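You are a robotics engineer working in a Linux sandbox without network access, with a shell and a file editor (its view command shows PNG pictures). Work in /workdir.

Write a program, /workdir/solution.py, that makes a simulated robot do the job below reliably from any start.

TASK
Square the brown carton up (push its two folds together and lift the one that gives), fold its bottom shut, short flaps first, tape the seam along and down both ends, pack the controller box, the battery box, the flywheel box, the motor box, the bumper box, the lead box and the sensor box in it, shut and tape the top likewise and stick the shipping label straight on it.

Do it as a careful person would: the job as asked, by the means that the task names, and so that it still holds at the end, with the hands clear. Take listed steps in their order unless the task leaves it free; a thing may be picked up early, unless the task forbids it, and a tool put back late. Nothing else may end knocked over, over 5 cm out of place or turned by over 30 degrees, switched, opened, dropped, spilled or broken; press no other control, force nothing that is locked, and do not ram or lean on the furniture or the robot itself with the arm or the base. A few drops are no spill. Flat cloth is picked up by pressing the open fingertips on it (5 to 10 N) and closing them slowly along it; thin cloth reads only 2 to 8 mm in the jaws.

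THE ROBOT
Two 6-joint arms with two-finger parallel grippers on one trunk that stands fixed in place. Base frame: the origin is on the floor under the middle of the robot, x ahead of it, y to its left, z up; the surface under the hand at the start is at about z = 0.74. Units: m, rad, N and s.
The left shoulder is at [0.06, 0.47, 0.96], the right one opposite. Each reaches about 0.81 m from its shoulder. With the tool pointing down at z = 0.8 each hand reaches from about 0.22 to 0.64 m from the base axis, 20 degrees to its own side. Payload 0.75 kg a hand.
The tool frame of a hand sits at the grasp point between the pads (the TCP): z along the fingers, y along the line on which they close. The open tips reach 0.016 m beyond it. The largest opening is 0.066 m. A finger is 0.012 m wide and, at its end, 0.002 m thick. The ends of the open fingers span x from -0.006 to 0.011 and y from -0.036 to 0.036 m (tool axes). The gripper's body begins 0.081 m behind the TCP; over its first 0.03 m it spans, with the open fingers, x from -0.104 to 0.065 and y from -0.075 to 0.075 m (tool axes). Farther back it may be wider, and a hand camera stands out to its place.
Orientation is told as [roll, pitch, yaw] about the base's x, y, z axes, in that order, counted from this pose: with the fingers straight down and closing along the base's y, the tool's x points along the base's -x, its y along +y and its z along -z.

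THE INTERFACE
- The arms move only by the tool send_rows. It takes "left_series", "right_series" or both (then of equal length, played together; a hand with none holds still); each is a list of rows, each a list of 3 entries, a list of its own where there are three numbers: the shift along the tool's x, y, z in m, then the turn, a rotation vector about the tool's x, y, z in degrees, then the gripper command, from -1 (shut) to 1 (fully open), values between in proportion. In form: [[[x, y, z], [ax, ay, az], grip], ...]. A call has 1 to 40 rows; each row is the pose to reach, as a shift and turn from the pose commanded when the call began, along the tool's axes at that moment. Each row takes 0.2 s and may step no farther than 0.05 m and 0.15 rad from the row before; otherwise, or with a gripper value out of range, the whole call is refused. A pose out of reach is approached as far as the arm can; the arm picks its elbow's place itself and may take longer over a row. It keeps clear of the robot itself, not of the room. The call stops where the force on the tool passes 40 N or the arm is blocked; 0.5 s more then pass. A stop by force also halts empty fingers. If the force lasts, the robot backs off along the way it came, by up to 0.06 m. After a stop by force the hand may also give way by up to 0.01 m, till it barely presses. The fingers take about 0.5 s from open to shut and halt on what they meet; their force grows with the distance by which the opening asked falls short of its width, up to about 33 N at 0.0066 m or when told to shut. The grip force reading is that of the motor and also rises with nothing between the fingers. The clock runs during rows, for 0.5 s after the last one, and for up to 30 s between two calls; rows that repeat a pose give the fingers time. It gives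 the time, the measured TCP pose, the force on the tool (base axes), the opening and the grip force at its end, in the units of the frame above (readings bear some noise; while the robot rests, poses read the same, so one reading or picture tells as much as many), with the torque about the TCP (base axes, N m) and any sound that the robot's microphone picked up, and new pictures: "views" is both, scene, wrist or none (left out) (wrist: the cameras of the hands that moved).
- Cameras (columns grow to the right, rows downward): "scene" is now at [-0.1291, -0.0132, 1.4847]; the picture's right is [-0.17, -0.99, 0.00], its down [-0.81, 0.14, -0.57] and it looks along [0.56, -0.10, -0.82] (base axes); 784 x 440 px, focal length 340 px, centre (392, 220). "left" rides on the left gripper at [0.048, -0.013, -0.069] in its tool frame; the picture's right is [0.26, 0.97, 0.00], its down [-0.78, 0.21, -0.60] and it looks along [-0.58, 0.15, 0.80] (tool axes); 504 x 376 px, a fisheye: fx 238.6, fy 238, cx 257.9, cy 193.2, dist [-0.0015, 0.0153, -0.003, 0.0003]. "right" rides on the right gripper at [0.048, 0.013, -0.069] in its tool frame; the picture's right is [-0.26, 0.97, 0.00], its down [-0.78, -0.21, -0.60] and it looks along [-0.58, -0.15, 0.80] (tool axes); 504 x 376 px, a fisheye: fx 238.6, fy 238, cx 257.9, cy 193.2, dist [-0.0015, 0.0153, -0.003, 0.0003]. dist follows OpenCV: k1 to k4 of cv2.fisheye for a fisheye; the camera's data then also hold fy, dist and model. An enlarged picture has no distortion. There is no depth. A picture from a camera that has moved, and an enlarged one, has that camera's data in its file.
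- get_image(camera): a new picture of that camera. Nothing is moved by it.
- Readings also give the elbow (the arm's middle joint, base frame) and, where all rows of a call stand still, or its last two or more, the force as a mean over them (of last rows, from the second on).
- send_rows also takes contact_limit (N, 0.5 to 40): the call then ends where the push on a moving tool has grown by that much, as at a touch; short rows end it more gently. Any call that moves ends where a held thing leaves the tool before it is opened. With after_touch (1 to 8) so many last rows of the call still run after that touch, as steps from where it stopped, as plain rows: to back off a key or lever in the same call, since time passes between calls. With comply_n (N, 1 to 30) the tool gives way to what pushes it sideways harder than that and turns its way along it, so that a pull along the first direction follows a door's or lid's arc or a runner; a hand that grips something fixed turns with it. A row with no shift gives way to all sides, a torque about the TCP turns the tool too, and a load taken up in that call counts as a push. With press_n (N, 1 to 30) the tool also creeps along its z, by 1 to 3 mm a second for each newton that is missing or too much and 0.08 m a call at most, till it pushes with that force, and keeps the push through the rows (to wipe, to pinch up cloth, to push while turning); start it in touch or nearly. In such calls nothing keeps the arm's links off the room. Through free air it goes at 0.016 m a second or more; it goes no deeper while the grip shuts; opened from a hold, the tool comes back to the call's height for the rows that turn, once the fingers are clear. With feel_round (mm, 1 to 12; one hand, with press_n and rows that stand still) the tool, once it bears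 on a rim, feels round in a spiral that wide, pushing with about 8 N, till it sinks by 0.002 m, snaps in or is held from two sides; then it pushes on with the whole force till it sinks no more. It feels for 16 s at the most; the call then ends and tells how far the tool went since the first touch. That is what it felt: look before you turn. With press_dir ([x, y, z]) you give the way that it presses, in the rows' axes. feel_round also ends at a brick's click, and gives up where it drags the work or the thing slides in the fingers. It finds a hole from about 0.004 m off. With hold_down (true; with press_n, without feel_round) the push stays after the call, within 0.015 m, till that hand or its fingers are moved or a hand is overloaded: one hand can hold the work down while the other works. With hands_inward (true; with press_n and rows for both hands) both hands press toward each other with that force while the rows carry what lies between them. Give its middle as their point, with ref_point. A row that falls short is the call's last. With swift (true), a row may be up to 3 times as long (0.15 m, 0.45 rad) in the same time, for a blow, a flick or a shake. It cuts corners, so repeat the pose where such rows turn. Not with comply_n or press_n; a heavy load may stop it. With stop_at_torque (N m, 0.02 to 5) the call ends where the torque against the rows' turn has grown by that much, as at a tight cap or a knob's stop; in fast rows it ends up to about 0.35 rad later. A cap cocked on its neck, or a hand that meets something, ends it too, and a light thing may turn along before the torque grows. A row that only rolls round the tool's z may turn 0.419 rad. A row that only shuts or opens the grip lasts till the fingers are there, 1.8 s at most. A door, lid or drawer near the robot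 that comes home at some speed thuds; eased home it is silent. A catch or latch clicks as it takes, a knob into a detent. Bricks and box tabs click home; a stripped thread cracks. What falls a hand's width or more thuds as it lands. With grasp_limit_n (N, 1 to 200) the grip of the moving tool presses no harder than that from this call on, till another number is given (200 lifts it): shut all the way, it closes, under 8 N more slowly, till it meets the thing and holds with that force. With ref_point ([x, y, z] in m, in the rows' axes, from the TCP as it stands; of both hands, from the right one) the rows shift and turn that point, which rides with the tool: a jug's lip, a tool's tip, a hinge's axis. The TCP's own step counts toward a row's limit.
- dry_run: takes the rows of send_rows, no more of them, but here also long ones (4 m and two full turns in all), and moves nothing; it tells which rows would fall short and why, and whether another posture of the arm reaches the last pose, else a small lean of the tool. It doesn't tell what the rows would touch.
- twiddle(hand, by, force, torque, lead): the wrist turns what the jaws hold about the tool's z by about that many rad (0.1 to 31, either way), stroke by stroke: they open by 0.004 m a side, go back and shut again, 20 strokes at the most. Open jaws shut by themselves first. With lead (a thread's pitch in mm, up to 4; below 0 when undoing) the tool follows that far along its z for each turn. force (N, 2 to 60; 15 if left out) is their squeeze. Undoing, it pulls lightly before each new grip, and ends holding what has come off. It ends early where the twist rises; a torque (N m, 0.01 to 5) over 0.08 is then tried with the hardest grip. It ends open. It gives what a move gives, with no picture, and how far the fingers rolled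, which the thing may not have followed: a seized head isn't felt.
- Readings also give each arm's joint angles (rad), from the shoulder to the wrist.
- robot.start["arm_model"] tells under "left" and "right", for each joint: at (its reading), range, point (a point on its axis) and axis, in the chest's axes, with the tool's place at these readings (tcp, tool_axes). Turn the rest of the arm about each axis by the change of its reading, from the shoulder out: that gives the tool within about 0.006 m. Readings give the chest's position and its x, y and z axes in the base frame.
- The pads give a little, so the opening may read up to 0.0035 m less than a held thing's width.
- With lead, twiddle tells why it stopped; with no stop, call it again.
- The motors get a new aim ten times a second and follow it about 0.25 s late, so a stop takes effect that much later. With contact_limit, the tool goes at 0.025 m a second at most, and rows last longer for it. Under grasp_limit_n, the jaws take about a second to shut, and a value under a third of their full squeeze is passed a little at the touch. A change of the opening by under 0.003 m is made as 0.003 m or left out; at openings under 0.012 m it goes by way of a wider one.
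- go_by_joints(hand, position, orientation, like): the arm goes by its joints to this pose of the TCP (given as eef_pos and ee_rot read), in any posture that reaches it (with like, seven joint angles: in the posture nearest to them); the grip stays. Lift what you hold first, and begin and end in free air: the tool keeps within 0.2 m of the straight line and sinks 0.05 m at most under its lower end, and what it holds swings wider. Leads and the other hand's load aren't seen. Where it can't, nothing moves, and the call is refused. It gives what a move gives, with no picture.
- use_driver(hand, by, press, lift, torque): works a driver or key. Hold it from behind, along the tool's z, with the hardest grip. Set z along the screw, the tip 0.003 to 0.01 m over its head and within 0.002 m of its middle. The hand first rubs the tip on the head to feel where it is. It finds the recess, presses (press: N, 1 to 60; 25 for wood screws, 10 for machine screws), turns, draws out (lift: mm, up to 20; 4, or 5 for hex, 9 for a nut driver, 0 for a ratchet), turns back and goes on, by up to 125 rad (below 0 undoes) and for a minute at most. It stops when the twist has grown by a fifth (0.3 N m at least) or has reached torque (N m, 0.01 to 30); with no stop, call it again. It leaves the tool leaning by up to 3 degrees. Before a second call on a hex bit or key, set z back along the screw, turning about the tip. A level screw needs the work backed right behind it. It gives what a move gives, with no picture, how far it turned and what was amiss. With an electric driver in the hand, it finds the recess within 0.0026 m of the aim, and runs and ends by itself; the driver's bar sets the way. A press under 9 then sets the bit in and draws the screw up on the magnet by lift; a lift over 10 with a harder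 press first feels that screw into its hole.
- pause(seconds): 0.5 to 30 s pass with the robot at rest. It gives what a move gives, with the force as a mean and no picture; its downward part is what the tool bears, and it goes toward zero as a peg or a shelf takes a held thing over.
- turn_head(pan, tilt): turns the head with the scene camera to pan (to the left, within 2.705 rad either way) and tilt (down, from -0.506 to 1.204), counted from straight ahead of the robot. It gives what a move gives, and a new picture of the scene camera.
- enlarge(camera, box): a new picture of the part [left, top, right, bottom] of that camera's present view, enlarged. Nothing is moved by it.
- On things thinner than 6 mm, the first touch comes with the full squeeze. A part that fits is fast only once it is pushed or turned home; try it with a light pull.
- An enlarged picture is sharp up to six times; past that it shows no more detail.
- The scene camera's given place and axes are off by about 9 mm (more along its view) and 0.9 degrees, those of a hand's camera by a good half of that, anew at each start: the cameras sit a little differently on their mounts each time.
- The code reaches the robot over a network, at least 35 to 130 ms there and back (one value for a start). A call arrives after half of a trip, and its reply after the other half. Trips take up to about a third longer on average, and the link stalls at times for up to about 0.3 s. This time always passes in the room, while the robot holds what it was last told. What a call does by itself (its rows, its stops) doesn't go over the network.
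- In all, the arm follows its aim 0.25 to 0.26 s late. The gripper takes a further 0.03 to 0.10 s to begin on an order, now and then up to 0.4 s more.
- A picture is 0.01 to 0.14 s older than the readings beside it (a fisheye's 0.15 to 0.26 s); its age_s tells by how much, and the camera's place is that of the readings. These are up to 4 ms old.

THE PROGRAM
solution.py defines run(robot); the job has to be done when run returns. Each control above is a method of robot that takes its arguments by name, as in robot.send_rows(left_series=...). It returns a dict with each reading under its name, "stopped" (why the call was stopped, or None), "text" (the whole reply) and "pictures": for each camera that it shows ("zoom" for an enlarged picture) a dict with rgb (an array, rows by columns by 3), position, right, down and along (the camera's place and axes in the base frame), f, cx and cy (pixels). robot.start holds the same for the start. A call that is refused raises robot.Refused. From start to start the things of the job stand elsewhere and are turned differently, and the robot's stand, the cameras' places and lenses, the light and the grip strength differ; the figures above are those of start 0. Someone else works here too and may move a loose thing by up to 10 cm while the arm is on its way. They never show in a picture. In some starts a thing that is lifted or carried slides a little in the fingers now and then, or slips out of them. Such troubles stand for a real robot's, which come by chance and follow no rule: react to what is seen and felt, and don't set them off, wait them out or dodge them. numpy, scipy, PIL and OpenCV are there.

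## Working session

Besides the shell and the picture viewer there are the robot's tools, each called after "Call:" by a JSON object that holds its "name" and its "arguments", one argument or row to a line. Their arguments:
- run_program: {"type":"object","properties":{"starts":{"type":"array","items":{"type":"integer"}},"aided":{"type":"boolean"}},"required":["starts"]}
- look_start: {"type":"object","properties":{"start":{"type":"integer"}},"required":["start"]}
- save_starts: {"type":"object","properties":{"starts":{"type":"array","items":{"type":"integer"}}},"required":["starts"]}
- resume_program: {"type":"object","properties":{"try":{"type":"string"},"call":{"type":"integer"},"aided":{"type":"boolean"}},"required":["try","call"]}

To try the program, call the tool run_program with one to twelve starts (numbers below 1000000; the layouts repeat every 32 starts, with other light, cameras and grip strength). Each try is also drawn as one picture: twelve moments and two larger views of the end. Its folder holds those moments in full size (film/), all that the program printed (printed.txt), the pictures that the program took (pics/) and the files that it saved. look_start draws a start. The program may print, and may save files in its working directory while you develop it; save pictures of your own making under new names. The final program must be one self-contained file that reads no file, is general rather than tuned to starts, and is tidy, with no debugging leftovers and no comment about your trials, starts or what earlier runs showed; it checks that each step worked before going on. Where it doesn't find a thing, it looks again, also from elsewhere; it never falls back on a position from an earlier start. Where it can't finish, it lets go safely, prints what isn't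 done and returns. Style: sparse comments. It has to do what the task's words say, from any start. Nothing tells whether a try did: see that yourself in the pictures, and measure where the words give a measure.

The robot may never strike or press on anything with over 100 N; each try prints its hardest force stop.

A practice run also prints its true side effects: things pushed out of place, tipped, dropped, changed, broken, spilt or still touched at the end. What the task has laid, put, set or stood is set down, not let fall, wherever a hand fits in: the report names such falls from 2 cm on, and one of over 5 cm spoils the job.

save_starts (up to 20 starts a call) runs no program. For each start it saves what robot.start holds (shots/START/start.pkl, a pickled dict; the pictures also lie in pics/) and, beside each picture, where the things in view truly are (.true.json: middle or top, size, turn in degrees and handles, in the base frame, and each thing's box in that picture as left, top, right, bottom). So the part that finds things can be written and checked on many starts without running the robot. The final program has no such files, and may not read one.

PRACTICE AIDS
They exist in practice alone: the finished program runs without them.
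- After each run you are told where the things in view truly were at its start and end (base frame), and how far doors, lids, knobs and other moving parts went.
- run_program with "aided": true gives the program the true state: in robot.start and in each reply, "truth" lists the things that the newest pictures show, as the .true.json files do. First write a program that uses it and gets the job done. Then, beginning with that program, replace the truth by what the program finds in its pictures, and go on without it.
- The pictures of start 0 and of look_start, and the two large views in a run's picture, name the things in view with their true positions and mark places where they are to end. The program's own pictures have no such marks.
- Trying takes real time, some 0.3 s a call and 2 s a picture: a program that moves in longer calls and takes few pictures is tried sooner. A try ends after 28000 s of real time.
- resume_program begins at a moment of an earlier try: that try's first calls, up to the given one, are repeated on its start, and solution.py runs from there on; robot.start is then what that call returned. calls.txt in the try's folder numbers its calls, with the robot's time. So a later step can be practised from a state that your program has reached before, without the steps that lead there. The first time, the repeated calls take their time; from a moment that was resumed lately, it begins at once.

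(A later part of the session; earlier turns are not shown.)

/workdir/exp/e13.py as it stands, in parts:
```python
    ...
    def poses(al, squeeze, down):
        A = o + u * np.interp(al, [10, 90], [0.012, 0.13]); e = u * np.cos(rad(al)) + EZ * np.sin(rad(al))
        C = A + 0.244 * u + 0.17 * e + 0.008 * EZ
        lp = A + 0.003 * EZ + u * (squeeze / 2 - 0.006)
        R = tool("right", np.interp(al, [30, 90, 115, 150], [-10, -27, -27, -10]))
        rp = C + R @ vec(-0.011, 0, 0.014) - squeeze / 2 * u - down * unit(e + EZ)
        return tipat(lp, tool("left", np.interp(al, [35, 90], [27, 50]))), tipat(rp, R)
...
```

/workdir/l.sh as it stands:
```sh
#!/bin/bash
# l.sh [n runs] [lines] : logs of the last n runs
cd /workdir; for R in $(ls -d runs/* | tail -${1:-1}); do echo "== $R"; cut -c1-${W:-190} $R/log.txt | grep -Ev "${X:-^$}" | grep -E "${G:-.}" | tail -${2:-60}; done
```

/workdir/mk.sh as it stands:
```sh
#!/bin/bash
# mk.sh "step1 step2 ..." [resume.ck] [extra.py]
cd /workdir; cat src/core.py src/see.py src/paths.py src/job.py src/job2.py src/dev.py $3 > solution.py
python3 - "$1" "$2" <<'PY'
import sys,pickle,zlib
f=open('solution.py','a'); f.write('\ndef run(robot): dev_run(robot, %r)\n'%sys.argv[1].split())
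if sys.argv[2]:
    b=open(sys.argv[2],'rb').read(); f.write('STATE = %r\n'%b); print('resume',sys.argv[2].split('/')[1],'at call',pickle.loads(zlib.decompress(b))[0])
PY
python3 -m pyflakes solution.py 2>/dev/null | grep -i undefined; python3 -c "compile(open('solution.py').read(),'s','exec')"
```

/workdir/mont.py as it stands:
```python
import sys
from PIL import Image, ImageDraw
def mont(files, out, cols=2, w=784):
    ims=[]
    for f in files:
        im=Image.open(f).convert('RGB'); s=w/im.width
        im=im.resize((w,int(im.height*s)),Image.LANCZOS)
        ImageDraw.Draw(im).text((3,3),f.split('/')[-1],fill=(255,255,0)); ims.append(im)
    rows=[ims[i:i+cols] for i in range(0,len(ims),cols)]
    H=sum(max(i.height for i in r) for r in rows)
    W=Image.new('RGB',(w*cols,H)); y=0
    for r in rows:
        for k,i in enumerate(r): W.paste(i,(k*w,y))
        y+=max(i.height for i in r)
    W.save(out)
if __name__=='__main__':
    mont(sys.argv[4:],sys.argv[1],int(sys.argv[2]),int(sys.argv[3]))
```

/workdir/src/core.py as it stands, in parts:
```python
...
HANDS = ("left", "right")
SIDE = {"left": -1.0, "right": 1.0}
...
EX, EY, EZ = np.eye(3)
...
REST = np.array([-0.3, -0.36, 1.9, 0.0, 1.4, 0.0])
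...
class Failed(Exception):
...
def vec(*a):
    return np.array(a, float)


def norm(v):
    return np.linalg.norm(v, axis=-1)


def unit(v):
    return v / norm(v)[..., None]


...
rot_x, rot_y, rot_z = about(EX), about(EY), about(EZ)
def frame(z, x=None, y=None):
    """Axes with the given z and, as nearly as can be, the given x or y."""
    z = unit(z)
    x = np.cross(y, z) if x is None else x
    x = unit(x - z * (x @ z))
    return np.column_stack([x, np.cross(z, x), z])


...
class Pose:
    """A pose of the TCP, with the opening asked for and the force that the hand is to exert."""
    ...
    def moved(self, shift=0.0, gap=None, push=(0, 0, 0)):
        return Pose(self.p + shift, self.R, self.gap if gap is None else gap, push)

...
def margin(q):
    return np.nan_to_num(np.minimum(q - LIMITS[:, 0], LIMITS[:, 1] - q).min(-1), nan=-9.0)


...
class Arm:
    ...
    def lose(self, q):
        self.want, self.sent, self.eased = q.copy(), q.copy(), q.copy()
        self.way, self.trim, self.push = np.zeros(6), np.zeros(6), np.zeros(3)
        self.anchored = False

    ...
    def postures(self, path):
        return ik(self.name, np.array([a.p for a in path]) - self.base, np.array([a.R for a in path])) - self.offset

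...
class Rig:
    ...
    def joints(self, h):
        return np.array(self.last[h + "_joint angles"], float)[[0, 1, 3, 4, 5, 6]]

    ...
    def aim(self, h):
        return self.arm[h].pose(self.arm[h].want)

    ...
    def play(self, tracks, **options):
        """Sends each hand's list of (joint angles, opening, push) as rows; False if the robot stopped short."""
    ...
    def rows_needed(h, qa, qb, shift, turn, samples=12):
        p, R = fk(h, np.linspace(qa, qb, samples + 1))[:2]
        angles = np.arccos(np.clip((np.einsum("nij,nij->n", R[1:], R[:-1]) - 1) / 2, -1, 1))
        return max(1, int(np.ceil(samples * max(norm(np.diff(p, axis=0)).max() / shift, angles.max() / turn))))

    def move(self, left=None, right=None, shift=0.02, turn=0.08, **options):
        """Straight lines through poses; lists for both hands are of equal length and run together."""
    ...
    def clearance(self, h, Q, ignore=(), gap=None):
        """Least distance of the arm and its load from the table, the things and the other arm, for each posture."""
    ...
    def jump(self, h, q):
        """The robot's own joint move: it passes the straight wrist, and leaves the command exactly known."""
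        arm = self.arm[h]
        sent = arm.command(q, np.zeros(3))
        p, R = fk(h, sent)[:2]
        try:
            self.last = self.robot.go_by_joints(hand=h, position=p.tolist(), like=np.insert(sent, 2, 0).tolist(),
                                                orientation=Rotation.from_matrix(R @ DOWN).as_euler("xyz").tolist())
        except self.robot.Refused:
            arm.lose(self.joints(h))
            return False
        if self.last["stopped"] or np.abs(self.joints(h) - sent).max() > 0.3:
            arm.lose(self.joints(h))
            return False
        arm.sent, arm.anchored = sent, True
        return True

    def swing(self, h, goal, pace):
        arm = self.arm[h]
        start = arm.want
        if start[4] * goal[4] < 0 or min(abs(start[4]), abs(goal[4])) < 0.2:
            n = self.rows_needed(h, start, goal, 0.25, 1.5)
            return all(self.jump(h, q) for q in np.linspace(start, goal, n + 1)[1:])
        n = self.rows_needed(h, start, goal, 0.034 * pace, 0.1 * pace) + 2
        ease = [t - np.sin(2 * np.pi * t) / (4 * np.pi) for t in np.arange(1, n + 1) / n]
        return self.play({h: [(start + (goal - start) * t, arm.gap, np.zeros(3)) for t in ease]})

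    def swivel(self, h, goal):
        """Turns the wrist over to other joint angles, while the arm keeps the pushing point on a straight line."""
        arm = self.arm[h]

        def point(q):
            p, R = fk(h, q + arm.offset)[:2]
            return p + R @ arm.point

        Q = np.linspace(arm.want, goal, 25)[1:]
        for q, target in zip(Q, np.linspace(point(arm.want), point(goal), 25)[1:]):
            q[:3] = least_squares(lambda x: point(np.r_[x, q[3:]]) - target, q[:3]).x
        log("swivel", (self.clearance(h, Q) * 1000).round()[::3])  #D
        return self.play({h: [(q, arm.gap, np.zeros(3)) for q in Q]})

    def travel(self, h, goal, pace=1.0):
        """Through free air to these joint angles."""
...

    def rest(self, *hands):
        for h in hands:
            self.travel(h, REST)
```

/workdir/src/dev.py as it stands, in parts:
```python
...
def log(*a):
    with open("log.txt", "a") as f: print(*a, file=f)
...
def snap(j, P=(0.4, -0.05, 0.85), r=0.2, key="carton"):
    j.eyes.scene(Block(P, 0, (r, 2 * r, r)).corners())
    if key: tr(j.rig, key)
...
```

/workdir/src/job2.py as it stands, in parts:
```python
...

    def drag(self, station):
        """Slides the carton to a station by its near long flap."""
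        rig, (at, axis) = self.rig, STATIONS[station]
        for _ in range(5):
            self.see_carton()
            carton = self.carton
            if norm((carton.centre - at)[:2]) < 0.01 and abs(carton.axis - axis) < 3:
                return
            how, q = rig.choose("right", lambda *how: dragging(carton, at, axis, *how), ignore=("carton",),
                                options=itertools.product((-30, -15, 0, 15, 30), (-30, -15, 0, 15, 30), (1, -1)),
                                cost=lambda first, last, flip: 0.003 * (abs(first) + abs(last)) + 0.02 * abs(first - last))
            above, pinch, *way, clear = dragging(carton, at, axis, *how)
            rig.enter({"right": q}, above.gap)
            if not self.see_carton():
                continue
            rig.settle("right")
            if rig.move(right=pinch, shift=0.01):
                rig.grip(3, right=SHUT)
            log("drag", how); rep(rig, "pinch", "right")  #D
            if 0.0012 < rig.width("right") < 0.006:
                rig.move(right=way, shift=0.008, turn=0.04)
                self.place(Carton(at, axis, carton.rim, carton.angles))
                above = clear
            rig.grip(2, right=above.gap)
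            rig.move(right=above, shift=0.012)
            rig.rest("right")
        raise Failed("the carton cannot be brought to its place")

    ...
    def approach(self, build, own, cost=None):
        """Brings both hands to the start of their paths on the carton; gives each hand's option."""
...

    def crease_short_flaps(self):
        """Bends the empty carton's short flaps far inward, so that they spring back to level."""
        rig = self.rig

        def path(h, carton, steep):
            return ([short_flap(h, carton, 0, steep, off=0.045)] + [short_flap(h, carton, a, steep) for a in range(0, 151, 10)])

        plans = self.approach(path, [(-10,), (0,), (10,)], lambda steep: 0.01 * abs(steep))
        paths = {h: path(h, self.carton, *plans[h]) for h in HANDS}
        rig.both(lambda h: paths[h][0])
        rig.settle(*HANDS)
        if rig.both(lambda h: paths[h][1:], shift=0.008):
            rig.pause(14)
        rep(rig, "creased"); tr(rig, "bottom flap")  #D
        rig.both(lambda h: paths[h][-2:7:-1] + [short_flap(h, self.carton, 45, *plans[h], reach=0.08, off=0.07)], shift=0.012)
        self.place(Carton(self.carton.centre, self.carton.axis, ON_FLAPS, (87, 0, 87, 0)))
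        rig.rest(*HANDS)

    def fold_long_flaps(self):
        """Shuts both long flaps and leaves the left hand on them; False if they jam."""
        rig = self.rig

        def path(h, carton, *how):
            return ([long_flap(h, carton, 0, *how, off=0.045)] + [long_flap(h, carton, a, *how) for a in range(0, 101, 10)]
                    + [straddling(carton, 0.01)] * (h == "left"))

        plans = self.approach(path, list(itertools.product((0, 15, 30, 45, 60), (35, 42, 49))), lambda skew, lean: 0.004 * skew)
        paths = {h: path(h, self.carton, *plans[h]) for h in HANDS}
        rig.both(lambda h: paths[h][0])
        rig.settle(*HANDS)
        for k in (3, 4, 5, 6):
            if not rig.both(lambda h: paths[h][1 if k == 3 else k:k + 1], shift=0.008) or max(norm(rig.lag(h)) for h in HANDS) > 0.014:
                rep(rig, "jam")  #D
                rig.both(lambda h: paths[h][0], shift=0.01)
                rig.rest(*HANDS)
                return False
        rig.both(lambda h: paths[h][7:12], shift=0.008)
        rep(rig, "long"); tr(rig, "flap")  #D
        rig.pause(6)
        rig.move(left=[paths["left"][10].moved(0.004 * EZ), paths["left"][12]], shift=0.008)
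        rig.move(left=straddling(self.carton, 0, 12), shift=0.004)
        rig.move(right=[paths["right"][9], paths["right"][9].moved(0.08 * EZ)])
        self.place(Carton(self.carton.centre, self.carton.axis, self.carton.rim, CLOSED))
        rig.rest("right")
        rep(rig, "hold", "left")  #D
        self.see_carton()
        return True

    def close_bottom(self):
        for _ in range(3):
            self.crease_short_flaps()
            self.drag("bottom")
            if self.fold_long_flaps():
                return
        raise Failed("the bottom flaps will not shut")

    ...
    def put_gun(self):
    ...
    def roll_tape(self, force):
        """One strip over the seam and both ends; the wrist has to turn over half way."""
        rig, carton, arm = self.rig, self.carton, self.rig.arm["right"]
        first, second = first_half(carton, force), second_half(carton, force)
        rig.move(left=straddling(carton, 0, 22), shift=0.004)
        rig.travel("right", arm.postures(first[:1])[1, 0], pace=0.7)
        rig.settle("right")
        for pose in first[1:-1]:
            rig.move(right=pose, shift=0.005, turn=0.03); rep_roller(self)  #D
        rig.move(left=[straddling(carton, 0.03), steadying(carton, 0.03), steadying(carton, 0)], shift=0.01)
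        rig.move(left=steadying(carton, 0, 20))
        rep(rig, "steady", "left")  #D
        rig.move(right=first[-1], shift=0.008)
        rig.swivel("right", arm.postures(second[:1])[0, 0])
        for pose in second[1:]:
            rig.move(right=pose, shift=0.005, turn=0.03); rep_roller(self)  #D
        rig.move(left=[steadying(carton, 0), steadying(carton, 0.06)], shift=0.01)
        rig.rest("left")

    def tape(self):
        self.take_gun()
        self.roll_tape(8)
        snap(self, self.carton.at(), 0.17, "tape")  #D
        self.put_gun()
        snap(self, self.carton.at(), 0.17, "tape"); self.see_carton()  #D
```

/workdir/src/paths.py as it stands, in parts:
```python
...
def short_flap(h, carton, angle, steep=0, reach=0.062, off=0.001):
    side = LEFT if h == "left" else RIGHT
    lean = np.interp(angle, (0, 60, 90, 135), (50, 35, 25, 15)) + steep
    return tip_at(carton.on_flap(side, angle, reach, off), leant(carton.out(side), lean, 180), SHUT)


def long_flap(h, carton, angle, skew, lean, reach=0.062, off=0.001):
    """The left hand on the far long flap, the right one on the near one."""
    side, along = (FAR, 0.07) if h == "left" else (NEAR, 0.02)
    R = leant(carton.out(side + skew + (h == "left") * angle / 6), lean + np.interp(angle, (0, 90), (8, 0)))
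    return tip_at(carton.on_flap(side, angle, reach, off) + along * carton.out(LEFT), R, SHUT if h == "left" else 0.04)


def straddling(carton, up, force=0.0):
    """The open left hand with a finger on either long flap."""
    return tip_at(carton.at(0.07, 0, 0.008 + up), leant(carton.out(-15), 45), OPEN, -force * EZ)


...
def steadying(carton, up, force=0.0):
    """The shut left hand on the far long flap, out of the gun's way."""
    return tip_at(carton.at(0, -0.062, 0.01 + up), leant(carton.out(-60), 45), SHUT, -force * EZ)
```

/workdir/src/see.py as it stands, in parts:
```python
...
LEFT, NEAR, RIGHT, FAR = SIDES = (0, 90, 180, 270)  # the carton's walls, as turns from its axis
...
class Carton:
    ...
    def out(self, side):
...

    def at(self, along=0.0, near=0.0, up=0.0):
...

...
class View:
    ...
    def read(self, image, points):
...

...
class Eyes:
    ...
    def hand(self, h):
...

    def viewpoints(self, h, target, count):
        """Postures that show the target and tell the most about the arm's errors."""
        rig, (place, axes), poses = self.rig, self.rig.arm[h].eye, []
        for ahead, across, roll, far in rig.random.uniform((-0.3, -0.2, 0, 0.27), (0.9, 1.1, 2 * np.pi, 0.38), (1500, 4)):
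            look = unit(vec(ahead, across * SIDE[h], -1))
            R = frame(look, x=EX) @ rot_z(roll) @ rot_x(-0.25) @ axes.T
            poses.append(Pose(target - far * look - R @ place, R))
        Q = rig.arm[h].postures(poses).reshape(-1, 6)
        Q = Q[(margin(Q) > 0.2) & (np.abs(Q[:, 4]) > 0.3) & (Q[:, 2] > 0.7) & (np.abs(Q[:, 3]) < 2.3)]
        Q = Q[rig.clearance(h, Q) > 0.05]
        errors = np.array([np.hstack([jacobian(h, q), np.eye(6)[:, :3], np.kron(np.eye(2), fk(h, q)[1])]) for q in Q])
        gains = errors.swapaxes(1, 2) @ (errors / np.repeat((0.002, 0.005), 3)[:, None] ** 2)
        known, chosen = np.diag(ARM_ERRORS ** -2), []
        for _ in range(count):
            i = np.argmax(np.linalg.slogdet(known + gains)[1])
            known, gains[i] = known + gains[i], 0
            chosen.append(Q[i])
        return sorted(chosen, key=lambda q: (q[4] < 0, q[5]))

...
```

Call:
{"name": "resume_program", "arguments": {
  "try": "061_start0",
  "call": 203,
  "aided": true
}}

```text
start 0: the program ran to its end; ended at 585 s after 39 calls; force stops 0; side effects: none; picture: runs/062_start0/film.png
truly, at the start (base frame, m): controller box middle [0.504, 0.351, 0.752], turned -90.0 degrees; brown carton inside top [0.357, -0.026, 0.828], turned -94.0 degrees; battery box middle [0.346, 0.275, 0.756], turned 169.0 degrees; flywheel box middle [0.573, -0.086, 0.75], turned 89.0 degrees; motor box middle [0.469, 0.225, 0.759], turned -131.0 degrees; bumper box middle [0.613, 0.326, 0.754], turned -10.0 degrees; lead box middle [0.589, -0.2, 0.753], turned 131.0 degrees; sensor box middle [0.63, 0.07, 0.751], turned 156.0 degrees; shipping label middle [0.682, -0.331, 0.815], turned -88.0 degrees; brown carton front bottom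 flap middle [0.308, -0.022, 0.742], turned to 0.0 degrees (shut 90.0, open 0.0); brown carton back bottom flap middle [0.295, -0.191, 0.752], turned to 0.0 degrees (shut 90.0, open 0.0); brown carton left bottom flap middle [0.315, 0.013, 0.749], turned to 0.0 degrees (shut 90.0, open 0.0); brown carton back wall middle [0.388, -0.199, 0.752], turned to 178.0 degrees (shut 90.0, open 0.0); brown carton left wall middle [0.404, 0.006, 0.749], turned to 2.0 degrees (shut 90.0, open 0.0); brown carton left top flap middle [0.494, -0.001, 0.749], turned to 0.0 degrees (shut 90.0, open 0.0); brown carton front top flap middle [0.495, -0.037, 0.742], turned to 0.0 degrees (shut 90.0, open 0.0)
truly, at the end (base frame, m): brown carton middle [0.327, -0.193, 0.876], turned -41.0 degrees; controller box middle [0.504, 0.351, 0.752], turned -90.0 degrees; brown carton inside top [0.384, -0.127, 0.921], turned -41.0 degrees; battery box middle [0.346, 0.275, 0.756], turned 169.0 degrees; flywheel box middle [0.415, 0.418, 0.75], turned -90.0 degrees; motor box middle [0.324, 0.418, 0.759], turned 91.0 degrees; bumper box middle [0.613, 0.326, 0.754], turned -10.0 degrees; lead box middle [0.383, 0.343, 0.753], turned 180.0 degrees; sensor box middle [0.63, 0.07, 0.751], turned 156.0 degrees; shipping label middle [0.682, -0.331, 0.815], turned -88.0 degrees; red tape gun middle [0.462, -0.432, 0.769], turned -13.0 degrees; brown carton front bottom flap middle [0.328, -0.192, 0.97], turned to 1.3 degrees (shut 90.0, open 0.0); brown carton right bottom flap middle [0.447, -0.18, 0.925], turned to 87.9 degrees (shut 90.0, open 0.0); brown carton right wall middle [0.478, -0.209, 0.876], turned to 87.7 degrees (shut 90.0, open 0.0)
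truly, parts that move: brown carton front bottom flap turns from 90 (shut) to 0 (open) degrees: 0 at the start, 0 to 12.7 on the way, 1.3 at the end; brown carton back bottom flap turns from 90 (shut) to 0 (open) degrees: 0 at the start, -0.2 to 10.9 on the way, 1.4 at the end; brown carton left bottom flap turns from 90 (shut) to 0 (open) degrees: 0 at the start, -0.3 to 145.1 on the way, 88 at the end; brown carton back wall turns from 90 (shut) to 0 (open) degrees: 178 at the start, 45 to 178 on the way, 92.3 at the end; brown carton left wall turns from 90 (shut) to 0 (open) degrees: 2 at the start, 2 to 94.5 on the way, 87.7 at the end; brown carton left top flap turns from 90 (shut) to 0 (open) degrees: 0 at the start, 0 to 0 on the way, 0 at the end; brown carton front top flap turns from 90 (shut) to 0 (open) degrees: 0 at the start, 0 to 0.6 on the way, 0.6 at the end; brown carton right wall turns from 90 (shut) to 0 (open) degrees: 2 at the start, 2 to 135 on the way, 87.7 at the end
```

```bash
cd /workdir && X='squeeze|touch' ./l.sh 1 70 | tail -n +8
```

```text
   carton [ 0.356 -0.064] 105 (87, 0, 87, 0) share 0.66 err [ 8. -0.] -1 tilt None bw91 lb88 lw89 rb88 rw89
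   carton [ 0.358 -0.064] 105 (87, 0, 87, 0) share 0.66 err [10. -0.] -1 tilt None bw91 lb88 lw89 rb88 rw89
drag (0, 0, 1)
pinch #223 t=542 r tip[ 0.27  -0.085  0.977] e[-2.  1. -0.] r[0. 0. 1.] F[ 1.  1. 12.] w2.3
   carton [ 0.386 -0.132] 132 (87, 0, 87, 0) share 0.75 err [ 9. -0.] 0 tilt None bw91 lb88 lw89 rb88 rw89
   carton [ 0.385 -0.133] 133 (87, 0, 87, 0) share 0.79 err [ 8. -1.] 1 tilt None bw91 lb88 lw89 rb88 rw89
agree 1.83 {'left': (15, 42), 'right': (0, 35)}
   carton [ 0.386 -0.132] 132 (87, 0, 87, 0) share 0.78 err [ 9. -0.] 0 tilt None bw91 lb88 lw89 rb88 rw89
jam #238 t=573 l tip[ 0.402 -0.024  0.985] e[12. 10. -2.] r[ 1. -0.  1.] F[ 9. -0.  2.] w0.0
jam #238 t=573 r tip[ 0.321 -0.166  0.986] e[-1. -2. -1.] r[-0.  0. -0.] F[-6. -6.  0.] w39.9
   carton [ 0.392 -0.131] 142 (87, 0, 87, 0) share 0.67 err [ 8. -4.] 3 tilt None bw92 lb88 lw88 rb88 rw88
FAIL     ~~~~~~~~~~~~~~~~~~~~~~~^^
  File "solution.py", line 1471, in crease_short_flaps
    plans = self.approach(path, [(-10,), (0,), (10,)], lambda steep: 0.01 * abs(steep))
  File "solution.py", line 1458, in approach
    plans, goals = self.rig.agree(lambda h, *how: build(h, self.carton, *how), [()], own, cost, ("carton",))
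                   ~~~~~~~~~~~~~~^^^^^^^^^^^^^^^^^^^^^^^^^^^^^^^^^^^^^^^^^^^^^^^^^^^^^^^^^^^^^^^^^^^^^^^^^^^
  File "solution.py", line 504, in agree
    raise Failed("the two hands find no posture for their work")
<run_path>.Failed: the two hands find no posture for their work
```

```bash
cd /workdir && python3 - <<'E'
s=open('src/paths.py').read()
s=s.replace("np.interp(angle, (0, 60, 90, 135), (50, 35, 25, 15))","np.interp(angle, (0, 60, 90, 150), (50, 35, 25, 6))").replace('(FAR, 0.07) if h == "left" else (NEAR, 0.02)','(FAR, 0.05) if h == "left" else (NEAR, 0.015)')
open('src/paths.py','w').write(s)
s=open('src/job2.py').read()
s=s.replace("def crease_short_flaps(self):","def crease_short_flaps(self, most):").replace("for a in range(0, 151, 10)])\n\n        plans = self.approach(path, [(-10,), (0,), (10,)]","for a in np.linspace(0, most, 16)])\n\n        plans = self.approach(path, [(-5,), (0,), (5,)]")
s=s.replace('''        for _ in range(3):
            self.crease_short_flaps()
            self.drag("bottom")
            if self.fold_long_flaps():
                return
''','''        for most in (154, 160, 165):
            self.drag("stand", 0.05)
            self.crease_short_flaps(most)
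            self.drag("bottom")
            if self.fold_long_flaps():
                return
''')
s=s.replace("def drag(self, station):","def drag(self, station, within=0.012):").replace("< 0.01 and abs(carton.axis - axis) < 3:","< within and abs(carton.axis - axis) < 250 * within:")
s=s.replace("for h in HANDS) > 0.014:","for h in HANDS) > 0.02:").replace("(35, 42, 49))), lambda skew","(41, 49))), lambda skew")
open('src/job2.py','w').write(s)
E
./mk.sh "calibrate survey clear square stand_up close_bottom tape" runs/061_start0/stand_up.ck
```

```text
resume 061_start0 at call 203
```

Call:
{"name": "resume_program", "arguments": {
  "try": "061_start0",
  "call": 203,
  "aided": true
}}

```text
start 0: the program ran to its end; ended at 692 s after 84 calls; force stops 0; side effects: sp carton back bottom is still touched; sp gun is still touched; picture: runs/063_start0/film.png
truly, at the start (base frame, m): controller box middle [0.504, 0.351, 0.752], turned -90.0 degrees; brown carton inside top [0.357, -0.026, 0.828], turned -94.0 degrees; battery box middle [0.346, 0.275, 0.756], turned 169.0 degrees; flywheel box middle [0.573, -0.086, 0.75], turned 89.0 degrees; motor box middle [0.469, 0.225, 0.759], turned -131.0 degrees; bumper box middle [0.613, 0.326, 0.754], turned -10.0 degrees; lead box middle [0.589, -0.2, 0.753], turned 131.0 degrees; sensor box middle [0.63, 0.07, 0.751], turned 156.0 degrees; shipping label middle [0.682, -0.331, 0.815], turned -88.0 degrees; brown carton front bottom flap middle [0.308, -0.022, 0.742], turned to 0.0 degrees (shut 90.0, open 0.0); brown carton back bottom flap middle [0.295, -0.191, 0.752], turned to 0.0 degrees (shut 90.0, open 0.0); brown carton left bottom flap middle [0.315, 0.013, 0.749], turned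 to 0.0 degrees (shut 90.0, open 0.0); brown carton back wall middle [0.388, -0.199, 0.752], turned to 178.0 degrees (shut 90.0, open 0.0); brown carton left wall middle [0.404, 0.006, 0.749], turned to 2.0 degrees (shut 90.0, open 0.0); brown carton left top flap middle [0.494, -0.001, 0.749], turned to 0.0 degrees (shut 90.0, open 0.0); brown carton front top flap middle [0.495, -0.037, 0.742], turned to 0.0 degrees (shut 90.0, open 0.0)
truly, at the end (base frame, m): brown carton middle [0.313, -0.192, 0.876], turned -45.0 degrees; controller box middle [0.504, 0.351, 0.752], turned -90.0 degrees; brown carton inside top [0.374, -0.131, 0.921], turned -45.0 degrees; battery box middle [0.346, 0.275, 0.756], turned 169.0 degrees; flywheel box middle [0.415, 0.418, 0.75], turned -90.0 degrees; motor box middle [0.324, 0.418, 0.759], turned 91.0 degrees; bumper box middle [0.613, 0.326, 0.754], turned -10.0 degrees; lead box middle [0.383, 0.343, 0.753], turned 180.0 degrees; sensor box middle [0.63, 0.07, 0.751], turned 156.0 degrees; shipping label middle [0.682, -0.331, 0.815], turned -88.0 degrees; brown carton back bottom flap middle [0.409, -0.104, 0.927], turned to 90.4 degrees (shut 90.0, open 0.0); brown carton back wall middle [0.44, -0.074, 0.876], turned to 92.0 degrees (shut 90.0, open 0.0); red tape gun middle [0.25, 0.006, 1.169], turned -48.0 degrees; brown carton left bottom flap middle [0.32, -0.078, 0.922], turned to 91.1 degrees (shut 90.0, open 0.0); brown carton right bottom flap middle [0.433, -0.188, 0.92], turned to 93.8 degrees (shut 90.0, open 0.0); brown carton front bottom flap middle [0.343, -0.162, 0.927], turned to 90.2 degrees (shut 90.0, open 0.0)
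truly, parts that move: brown carton front bottom flap turns from 90 (shut) to 0 (open) degrees: 0 at the start, 0 to 90.4 on the way, 90.2 at the end; brown carton back bottom flap turns from 90 (shut) to 0 (open) degrees: 0 at the start, -0.2 to 90.4 on the way, 90.4 at the end; brown carton left bottom flap turns from 90 (shut) to 0 (open) degrees: 0 at the start, 0 to 149.1 on the way, 91.1 at the end; brown carton back wall turns from 90 (shut) to 0 (open) degrees: 178 at the start, 90.3 to 178 on the way, 92 at the end; brown carton left wall turns from 90 (shut) to 0 (open) degrees: 2 at the start, 2 to 89.7 on the way, 88 at the end; brown carton left top flap turns from 90 (shut) to 0 (open) degrees: 0 at the start, 0 to 0 on the way, 0 at the end; brown carton front top flap turns from 90 (shut) to 0 (open) degrees: 0 at the start, 0 to 1.1 on the way, 1.1 at the end; brown carton right bottom flap turns from 90 (shut) to 0 (open) degrees: -1.2 at the start, -1.2 to 154.3 on the way, 93.8 at the end
```

```bash
cd /workdir && X='squeeze|touch' ./l.sh 1 70 | tail -n +6
```

```text
creased #215 t=518 l tip[0.332 0.021 0.874] e[-1. -1.  4.] r[-1. -0. -1.] F[ 0. -1.  2.] w0.0
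creased #215 t=518 r tip[ 0.375 -0.148  0.868] e[-5.  0. -2.] r[-0.  1.  0.] F[-1.  4.  4.] w0.0
   T back b=-0; front b=0; left b=149; right b=154
   carton [ 0.356 -0.063] 105 (87, 0, 87, 0) share 0.68 err [8. 0.] -1 tilt None bw91 lb91 lw89 rb94 rw89
   carton [ 0.357 -0.063] 105 (87, 0, 87, 0) share 0.69 err [9. 0.] -1 tilt None bw91 lb91 lw89 rb94 rw89
drag (0, 0, 1)
pinch #224 t=542 r tip[ 0.271 -0.085  0.975] e[-1.  0. -2.] r[0. 0. 1.] F[ 0. -0.  6.] w2.3
   carton [ 0.384 -0.132] 133 (87, 0, 87, 0) share 0.78 err [ 7. -1.] 1 tilt None bw91 lb90 lw89 rb94 rw89
   carton [ 0.384 -0.132] 133 (87, 0, 87, 0) share 0.77 err [ 7. -1.] 1 tilt None bw91 lb90 lw89 rb94 rw89
agree 1.77 {'left': (30, 41), 'right': (0, 41)}
   carton [ 0.385 -0.132] 133 (87, 0, 87, 0) share 0.78 err [ 8. -1.] 1 tilt None bw91 lb90 lw89 rb94 rw89
long #242 t=578 l tip[ 0.377 -0.078  0.936] e[10.  2. 15.] r[-1. -1.  1.] F[ 3.  5. 14.] w0.0
long #242 t=578 r tip[ 0.361 -0.135  0.935] e[ 3.  2. 14.] r[ 1. -1.  0.] F[-3. -2. 11.] w40.0
   T back b=90; back t=0; front b=90; front t=1; left b=91; left t=0; right b=94; right t=-0
hold #247 t=594 l tip[ 0.337 -0.081  0.937] e[-0.  1.  2.] r[-0. -0.  0.] F[-0.  2. 23.] w66.0
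   carton [ 0.387 -0.128] 134 (90, 90, 90, 90) share 0.55 err [13.  4.] -1 tilt None bb90 bw92 fb90 lb91 lw88 rb94 rw89
CK close_bottom #248 t=594
   gun share 0.88 (array([9., 1.]), 2)
gun #257 t=606 r tip[ 0.422 -0.435  0.753] e[3. 1. 1.] r[ 0. -0.  0.] F[-3. -2.  2.] w21.8
  #265 aim[-136.   -0.  -56.] read[-133.   -3.  -57.] true[-136.   -2.  -51.] psi136 F[-5. -4. -6.] w21.7  []
  #266 aim[-125.   -0.  -56.] read[-124.   -1.  -59.] true[-135.    0.  -63.] psi131 F[-11.  -2.  -4.] w22.4  []
  #267 aim[-125.   -0.   -6.] read[-122.   -0.  -12.] true[-136.   -1.  -19.] psi130 F[-5. -0. -7.] w22.6  []
  #268 aim[-138.   -0.   12.] read[-136.   -3.   12.] true[-141.   -2.   15.] psi130 F[-2. -2. -5.] w21.8  ['heard: rip']
  #269 aim[-124.   -0.   24.] read[-120.   -1.   22.] true[-124.   -1.   25.] psi122 F[-4. -4. -4.] w21.8  []
  #270 aim[-116.    0.    5.] read[-109.   -0.    3.] true[-106.    1.   15.] psi122 F[-4. -3.  3.] w21.8  ['heard: rip']
  #271 aim[-20.  -0.   5.] read[-12.   1.   4.] true[-2.  4. 16.] psi105 F[-3. -2.  6.] w22.1 ripripriprip ['heard: rip, rip, rip, rip, rip']
steady #273 t=650 l tip[ 0.43  -0.084  0.937] e[-1.  1. -0.] r[-0.  1.  0.] F[-1.  2. 28.] w0.0
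swivel [29. 30. 30. 30. 30. 31. 31. 32.]
  #276 aim[-40.  -0.  16.] read[-32.  -1.  12.] true[-23.   2.  17.] psi63 F[ 1. -4. -1.] w21.7  []
  #277 aim[-40.   0.   5.] read[-39.  -4.  10.] true[-35.   2.  16.] psi59 F[ 2. -2. 14.] w21.8  ['heard: rip']
  #279 aim[116.   0.   5.] read[117.   2.   1.] true[112.   4.  16.] psi40 F[-4.  2.  2.] w22.5 ripripriprip ['heard: rip, rip, rip, rip, ript: 669.4', 'heard: rip']
  #280 aim[135.   0.  20.] read[143.   4.  12.] true[153.   8.  16.] psi39 F[-5.  2. -6.] w21.7  []
  #281 aim[148.   0.   6.] read[155.   3.  -1.] true[164.   8.   2.] psi32 F[-4.  1. -5.] w21.7  []
  #282 aim[142.  -0. -10.] read[148.   5. -18.] true[156.   9. -14.] psi29 F[-1. -0. -3.] w21.7  []
  #283 aim[125.  -0. -10.] read[127.   5. -22.] true[141.   8. -26.] psi30 F[ 9. -4. -5.] w22.1  ['heard: rip']
  #284 aim[125.   0. -58.] read[124.   5. -67.] true[140.   8. -72.] psi31 F[ 5.  0. -2.] w22.2  ['heard: rip']
  #285 aim[160.  -0. -52.] read[168.   3. -60.] true[184.   8. -64.] psi37 F[-4.  2. -4.] w22.2  []
  #286 aim[180.   0.  -0.] read[188.   5.  -9.] true[207.   9.  -9.] psi51 F[ 2. -0. -5.] w22.2  []
   #287 send_rows: heard: snap
  #287 aim[150.   0. 100.] read[162.   2.  92.] true[176.   5.  96.] psi65 F[-0. -2. -5.] w22.0  ['heard: snap']
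FAIL   File "solution.py", line 1599, in tape
    self.roll_tape(8)
    ~~~~~~~~~~~~~~^^^
  File "solution.py", line 1594, in roll_tape
    rig.move(left=[steadying(carton, 0), steadying(carton, 0.06)], shift=0.01)
    ~~~~~~~~^^^^^^^^^^^^^^^^^^^^^^^^^^^^^^^^^^^^^^^^^^^^^^^^^^^^^^^^^^^^^^^^^^
  File "solution.py", line 349, in move
    raise Failed(f"the {h} hand cannot reach {np.round(path[-1].p, 3)}")
<run_path>.Failed: the left hand cannot reach [ 0.434 -0.074  1.008]
```

```bash
cd /workdir && python3 - <<'E'
s=open('src/core.py').read()
s=s.replace('''    def rest(self, *hands):''','''    def withdraw(self, *hands, by=0.06):
        """Lets go of any push, and draws the hands back along their fingers and a little up."""
        paths = {h: [self.aim(h).moved(k * (0.3 * EZ - self.aim(h).R[:, 2])) for k in (0.0, by)] for h in hands}
        self.move(**paths, shift=0.012)

    def rest(self, *hands):''')
open('src/core.py','w').write(s)
s=open('src/see.py').read()
a=s.index('        rig, (place, axes), poses'); b=s.index('        errors = np.array([np.hstack')
s=s[:a]+'''        Q = self.postures(h, target, vec(0.3, 0.45 * SIDE[h], -1), (0.6, 0.65, 0), (0.27, 0.38))
'''+s[b:]
s=s.replace('''    def viewpoints(self, h''','''    def postures(self, h, target, direction, spread, distances):
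        """Easy postures in free air from which a hand's camera looks at the target in about that direction."""
        rig, (place, axes), poses = self.rig, self.rig.arm[h].eye, []
        for *off, roll, far in rig.random.uniform((-1, -1, -1, 0, distances[0]), (1, 1, 1, 2 * np.pi, distances[1]), (1500, 5)):
            look = unit(direction + np.multiply(off, spread))
            R = frame(look, x=EX + 0.01 * EZ) @ rot_z(roll) @ rot_x(-0.25) @ axes.T
            poses.append(Pose(target - far * look - R @ place, R))
        Q = rig.arm[h].postures(poses).reshape(-1, 6)
        Q = Q[(margin(Q) > 0.2) & (np.abs(Q[:, 4]) > 0.3) & (Q[:, 2] > 0.7) & (np.abs(Q[:, 3]) < 2.3)]
        Q = Q[rig.clearance(h, Q) > 0.04] if len(Q) else Q
        if not len(Q):
            raise Failed(f"the {h} hand finds no place to look from")
        return Q

    def peer(self, h, target, direction, distances=(0.16, 0.3)):
        Q = self.postures(h, target, direction, 0.3, distances)
        self.rig.travel(h, Q[np.argmin(norm(Q - REST))])
        return self.hand(h)

    def viewpoints(self, h''')
open('src/see.py','w').write(s)
s=open('src/job2.py').read()
s=s.replace('''        rig.move(left=[steadying(carton, 0), steadying(carton, 0.06)], shift=0.01)
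''','''        rig.withdraw("left")
''').replace("straddling(carton, 0.03), steadying(carton, 0.03), steadying","straddling(carton, 0.02), steadying(carton, 0.015), steadying")
s=s.replace('''        snap(self, self.carton.at(), 0.17, "tape")  #D
        self.put_gun()
''','''        self.put_gun()
        self.eyes.peer("right", self.carton.at(-0.124, 0, -0.02), self.carton.out(LEFT) - 0.8 * EZ)
        self.rig.rest("right")
''')
open('src/job2.py','w').write(s)
E
./mk.sh "calibrate survey clear square stand_up close_bottom tape" runs/063_start0/close_bottom.ck
```

```text
resume 063_start0 at call 248
```

Call:
{"name": "resume_program", "arguments": {
  "try": "063_start0",
  "call": 248,
  "aided": true
}}

```text
start 0: the program ran to its end; ended at 707 s after 47 calls; force stops 0; side effects: sp gun is still touched; picture: runs/064_start0/film.png
truly, at the start (base frame, m): controller box middle [0.504, 0.351, 0.752], turned -90.0 degrees; brown carton inside top [0.357, -0.026, 0.828], turned -94.0 degrees; battery box middle [0.346, 0.275, 0.756], turned 169.0 degrees; flywheel box middle [0.573, -0.086, 0.75], turned 89.0 degrees; motor box middle [0.469, 0.225, 0.759], turned -131.0 degrees; bumper box middle [0.613, 0.326, 0.754], turned -10.0 degrees; lead box middle [0.589, -0.2, 0.753], turned 131.0 degrees; sensor box middle [0.63, 0.07, 0.751], turned 156.0 degrees; shipping label middle [0.682, -0.331, 0.815], turned -88.0 degrees; brown carton front bottom flap middle [0.308, -0.022, 0.742], turned to 0.0 degrees (shut 90.0, open 0.0); brown carton back bottom flap middle [0.295, -0.191, 0.752], turned to 0.0 degrees (shut 90.0, open 0.0); brown carton left bottom flap middle [0.315, 0.013, 0.749], turned to 0.0 degrees (shut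 90.0, open 0.0); brown carton back wall middle [0.388, -0.199, 0.752], turned to 178.0 degrees (shut 90.0, open 0.0); brown carton left wall middle [0.404, 0.006, 0.749], turned to 2.0 degrees (shut 90.0, open 0.0); brown carton left top flap middle [0.494, -0.001, 0.749], turned to 0.0 degrees (shut 90.0, open 0.0); brown carton front top flap middle [0.495, -0.037, 0.742], turned to 0.0 degrees (shut 90.0, open 0.0)
truly, at the end (base frame, m): brown carton middle [0.314, -0.191, 0.876], turned -45.0 degrees; controller box middle [0.504, 0.351, 0.752], turned -90.0 degrees; brown carton inside top [0.376, -0.13, 0.921], turned -45.0 degrees; battery box middle [0.346, 0.275, 0.756], turned 169.0 degrees; flywheel box middle [0.415, 0.418, 0.75], turned -90.0 degrees; motor box middle [0.324, 0.418, 0.759], turned 91.0 degrees; bumper box middle [0.613, 0.326, 0.754], turned -10.0 degrees; lead box middle [0.383, 0.343, 0.753], turned 180.0 degrees; sensor box middle [0.63, 0.07, 0.751], turned 156.0 degrees; shipping label middle [0.682, -0.331, 0.815], turned -88.0 degrees; red tape gun middle [0.435, -0.078, 1.034], turned 84.0 degrees; brown carton back bottom flap middle [0.411, -0.103, 0.927], turned to 90.4 degrees (shut 90.0, open 0.0); brown carton right bottom flap middle [0.434, -0.187, 0.92], turned to 93.8 degrees (shut 90.0, open 0.0); brown carton front bottom flap middle [0.345, -0.16, 0.927], turned to 90.2 degrees (shut 90.0, open 0.0); brown carton back wall middle [0.442, -0.073, 0.876], turned to 92.0 degrees (shut 90.0, open 0.0); brown carton left bottom flap middle [0.322, -0.077, 0.922], turned to 91.1 degrees (shut 90.0, open 0.0)
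truly, parts that move: brown carton front bottom flap turns from 90 (shut) to 0 (open) degrees: 0 at the start, 0 to 90.4 on the way, 90.2 at the end; brown carton back bottom flap turns from 90 (shut) to 0 (open) degrees: 0 at the start, -0.2 to 90.4 on the way, 90.4 at the end; brown carton left bottom flap turns from 90 (shut) to 0 (open) degrees: 0 at the start, 0 to 149.1 on the way, 91.1 at the end; brown carton back wall turns from 90 (shut) to 0 (open) degrees: 178 at the start, 90.3 to 178 on the way, 92 at the end; brown carton left wall turns from 90 (shut) to 0 (open) degrees: 2 at the start, 2 to 89.7 on the way, 88 at the end; brown carton left top flap turns from 90 (shut) to 0 (open) degrees: 0 at the start, 0 to 0 on the way, 0 at the end; brown carton front top flap turns from 90 (shut) to 0 (open) degrees: 0 at the start, 0 to 1.1 on the way, 1.1 at the end; brown carton right bottom flap turns from 90 (shut) to 0 (open) degrees: -1.2 at the start, -1.2 to 154.3 on the way, 93.8 at the end
```

```bash
cd /workdir && ./l.sh 1 8; R=runs/064_start0; ls $R/pics | grep png | tr '\n' ' '; python3 mont.py pics/m.png 2 700 $(ls $R/pics/*right.png | tail -1) $(ls $R/pics/*zoom.png | tail -2 | head -1)
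```

```text
== runs/064_start0
    self.put_gun()
    ~~~~~~~~~~~~^^
  File "solution.py", line 1584, in put_gun
    rig.travel("right", q, pace=0.7)
    ~~~~~~~~~~^^^^^^^^^^^^^^^^^^^^^^
  File "solution.py", line 458, in travel
    raise Failed(f"the {h} arm is held up on its way")
<run_path>.Failed: the right arm is held up on its way
291_zoom.png 292_zoom.png 297_right.png 
```

View /workdir/pics/m.png

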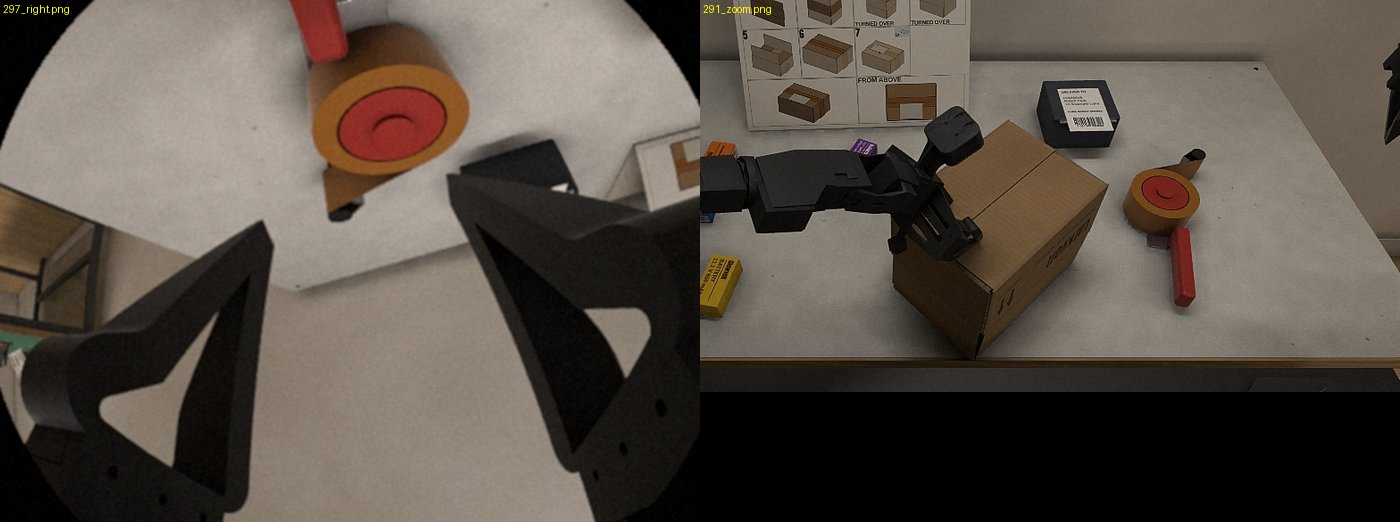

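```bash
cd /workdir && W=330 ./l.sh 1 18 | head -10
```

```text
== runs/064_start0
  #283 aim[125.   0. -58.] read[123.   5. -67.] true[141.   8. -75.] psi32 F[ 6.  0. -2.] w22.5  ['heard: rip']
  #284 aim[160.  -0. -52.] read[166.   4. -61.] true[184.   9. -67.] psi38 F[-5.  2. -4.] w22.5  []
  #285 aim[180.   0.  -0.] read[186.   6. -11.] true[208.   9. -14.] psi52 F[ 0.  0. -7.] w22.5  []
   #286 send_rows: heard: snap
  #286 aim[150.   0. 100.] read[157.   4.  90.] true[171.   5.  93.] psi64 F[ 2.  0. -5.] w22.1  ['heard: snap']
   #292 go_by_joints REFUSED it found no way there; nothing moved
   #293 go_by_joints REFUSED it found no way there; nothing moved
   #294 go_by_joints REFUSED it found no way there; nothing moved
   #295 go_by_joints REFUSED it found no way there; nothing moved
```

```bash
cd /workdir && python3 - <<'E'
s=open('src/core.py').read()
a=s.index("    def swing(self"); b=s.index("    def swivel(")
s=s[:a]+'''    def swing(self, h, goal, pace):
        arm = self.arm[h]
        start = arm.want
        if start[4] * goal[4] < 0 or min(abs(start[4]), abs(goal[4])) < 0.2:
            n = self.rows_needed(h, start, goal, 0.25, 1.5)
            if all(self.jump(h, q) for q in np.linspace(start, goal, n + 1)[1:]):
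                return True
            if self.last["stopped"]:
                return False
            start, pace = arm.want, 0.5
        n = self.rows_needed(h, start, goal, 0.034 * pace, 0.1 * pace) + 2
        ease = [t - np.sin(2 * np.pi * t) / (4 * np.pi) for t in np.arange(1, n + 1) / n]
        return self.play({h: [(start + (goal - start) * t, arm.gap, np.zeros(3)) for t in ease]})

'''+s[b:]
s=s.replace('''        except self.robot.Refused:
            arm.lose(self.joints(h))''','''        except self.robot.Refused:
            log("   jump", np.degrees(self.joints(h)).round(), np.degrees(q).round())  #D
            arm.lose(self.joints(h))''')
open('src/core.py','w').write(s)
E
./mk.sh "calibrate survey clear square stand_up close_bottom tape" runs/063_start0/close_bottom.ck
```

```text
resume 063_start0 at call 248
```

Call:
{"name": "resume_program", "arguments": {
  "try": "063_start0",
  "call": 248,
  "aided": true
}}

```text
start 0: the program ran to its end; ended at 743 s after 62 calls; force stops 0; side effects: none; picture: runs/065_start0/film.png
truly, at the start (base frame, m): controller box middle [0.504, 0.351, 0.752], turned -90.0 degrees; brown carton inside top [0.357, -0.026, 0.828], turned -94.0 degrees; battery box middle [0.346, 0.275, 0.756], turned 169.0 degrees; flywheel box middle [0.573, -0.086, 0.75], turned 89.0 degrees; motor box middle [0.469, 0.225, 0.759], turned -131.0 degrees; bumper box middle [0.613, 0.326, 0.754], turned -10.0 degrees; lead box middle [0.589, -0.2, 0.753], turned 131.0 degrees; sensor box middle [0.63, 0.07, 0.751], turned 156.0 degrees; shipping label middle [0.682, -0.331, 0.815], turned -88.0 degrees; brown carton front bottom flap middle [0.308, -0.022, 0.742], turned to 0.0 degrees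 (shut 90.0, open 0.0); brown carton back bottom flap middle [0.295, -0.191, 0.752], turned to 0.0 degrees (shut 90.0, open 0.0); brown carton left bottom flap middle [0.315, 0.013, 0.749], turned to 0.0 degrees (shut 90.0, open 0.0); brown carton back wall middle [0.388, -0.199, 0.752], turned to 178.0 degrees (shut 90.0, open 0.0); brown carton left wall middle [0.404, 0.006, 0.749], turned to 2.0 degrees (shut 90.0, open 0.0); brown carton left top flap middle [0.494, -0.001, 0.749], turned to 0.0 degrees (shut 90.0, open 0.0); brown carton front top flap middle [0.495, -0.037, 0.742], turned to 0.0 degrees (shut 90.0, open 0.0)
truly, at the end (base frame, m): brown carton middle [0.314, -0.192, 0.876], turned -45.0 degrees; controller box middle [0.504, 0.351, 0.752], turned -90.0 degrees; brown carton inside top [0.375, -0.131, 0.921], turned -45.0 degrees; battery box middle [0.346, 0.275, 0.756], turned 169.0 degrees; flywheel box middle [0.415, 0.418, 0.75], turned -90.0 degrees; motor box middle [0.324, 0.418, 0.759], turned 91.0 degrees; bumper box middle [0.613, 0.326, 0.754], turned -10.0 degrees; lead box middle [0.383, 0.343, 0.753], turned 180.0 degrees; sensor box middle [0.63, 0.07, 0.751], turned 156.0 degrees; shipping label middle [0.682, -0.331, 0.815], turned -88.0 degrees; red tape gun middle [0.464, -0.43, 0.769], turned -11.0 degrees; brown carton right wall middle [0.463, -0.219, 0.876], turned to 88.0 degrees (shut 90.0, open 0.0); brown carton right bottom flap middle [0.434, -0.188, 0.92], turned to 93.8 degrees (shut 90.0, open 0.0); brown carton front bottom flap middle [0.344, -0.161, 0.927], turned to 90.2 degrees (shut 90.0, open 0.0)
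truly, parts that move: brown carton front bottom flap turns from 90 (shut) to 0 (open) degrees: 0 at the start, 0 to 90.4 on the way, 90.2 at the end; brown carton back bottom flap turns from 90 (shut) to 0 (open) degrees: 0 at the start, 0 to 90.4 on the way, 90.4 at the end; brown carton left bottom flap turns from 90 (shut) to 0 (open) degrees: 0 at the start, 0 to 91.5 on the way, 91.1 at the end; brown carton back wall turns from 90 (shut) to 0 (open) degrees: 178 at the start, 92 to 178 on the way, 92 at the end; brown carton left wall turns from 90 (shut) to 0 (open) degrees: 2 at the start, 2 to 88 on the way, 88 at the end; brown carton left top flap turns from 90 (shut) to 0 (open) degrees: 0 at the start, 0 to 0 on the way, 0 at the end; brown carton front top flap turns from 90 (shut) to 0 (open) degrees: 0 at the start, 0 to 1.9 on the way, 1.9 at the end; brown carton right bottom flap turns from 90 (shut) to 0 (open) degrees: 93.8 at the start, 93.8 to 93.8 on the way, 93.8 at the end
```

```bash
cd /workdir && ./l.sh 1 8; R=$(ls -d runs/* | tail -1); python3 mont.py pics/m.png 2 700 $(ls $R/pics/*right.png | tail -1) $(ls $R/pics/*zoom.png | tail -2 | head -1)
```

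```text
== runs/065_start0
   #287 send_rows: heard: snap
  #287 aim[150.   0. 100.] read[159.   5.  90.] true[174.   6.  94.] psi65 F[ 1. -1. -6.] w22.0  ['heard: snap']
   #293 go_by_joints REFUSED it found no way there; nothing moved
   jump [  35.    3.  112.   71.   17. -118.] [  24.   -1.  127.   99.    1. -111.]
   T red tape gun:[0.464, -0.43, 0.769] y-11.0 t0
   carton [ 0.388 -0.135] 137 (90, 90, 90, 90) share 0.70 err [13. -4.] 2 tilt None bb90 bw92 fb90 ft2 lb91 lw88 rb94 rw88
CK tape #310 t=743
DONE
```

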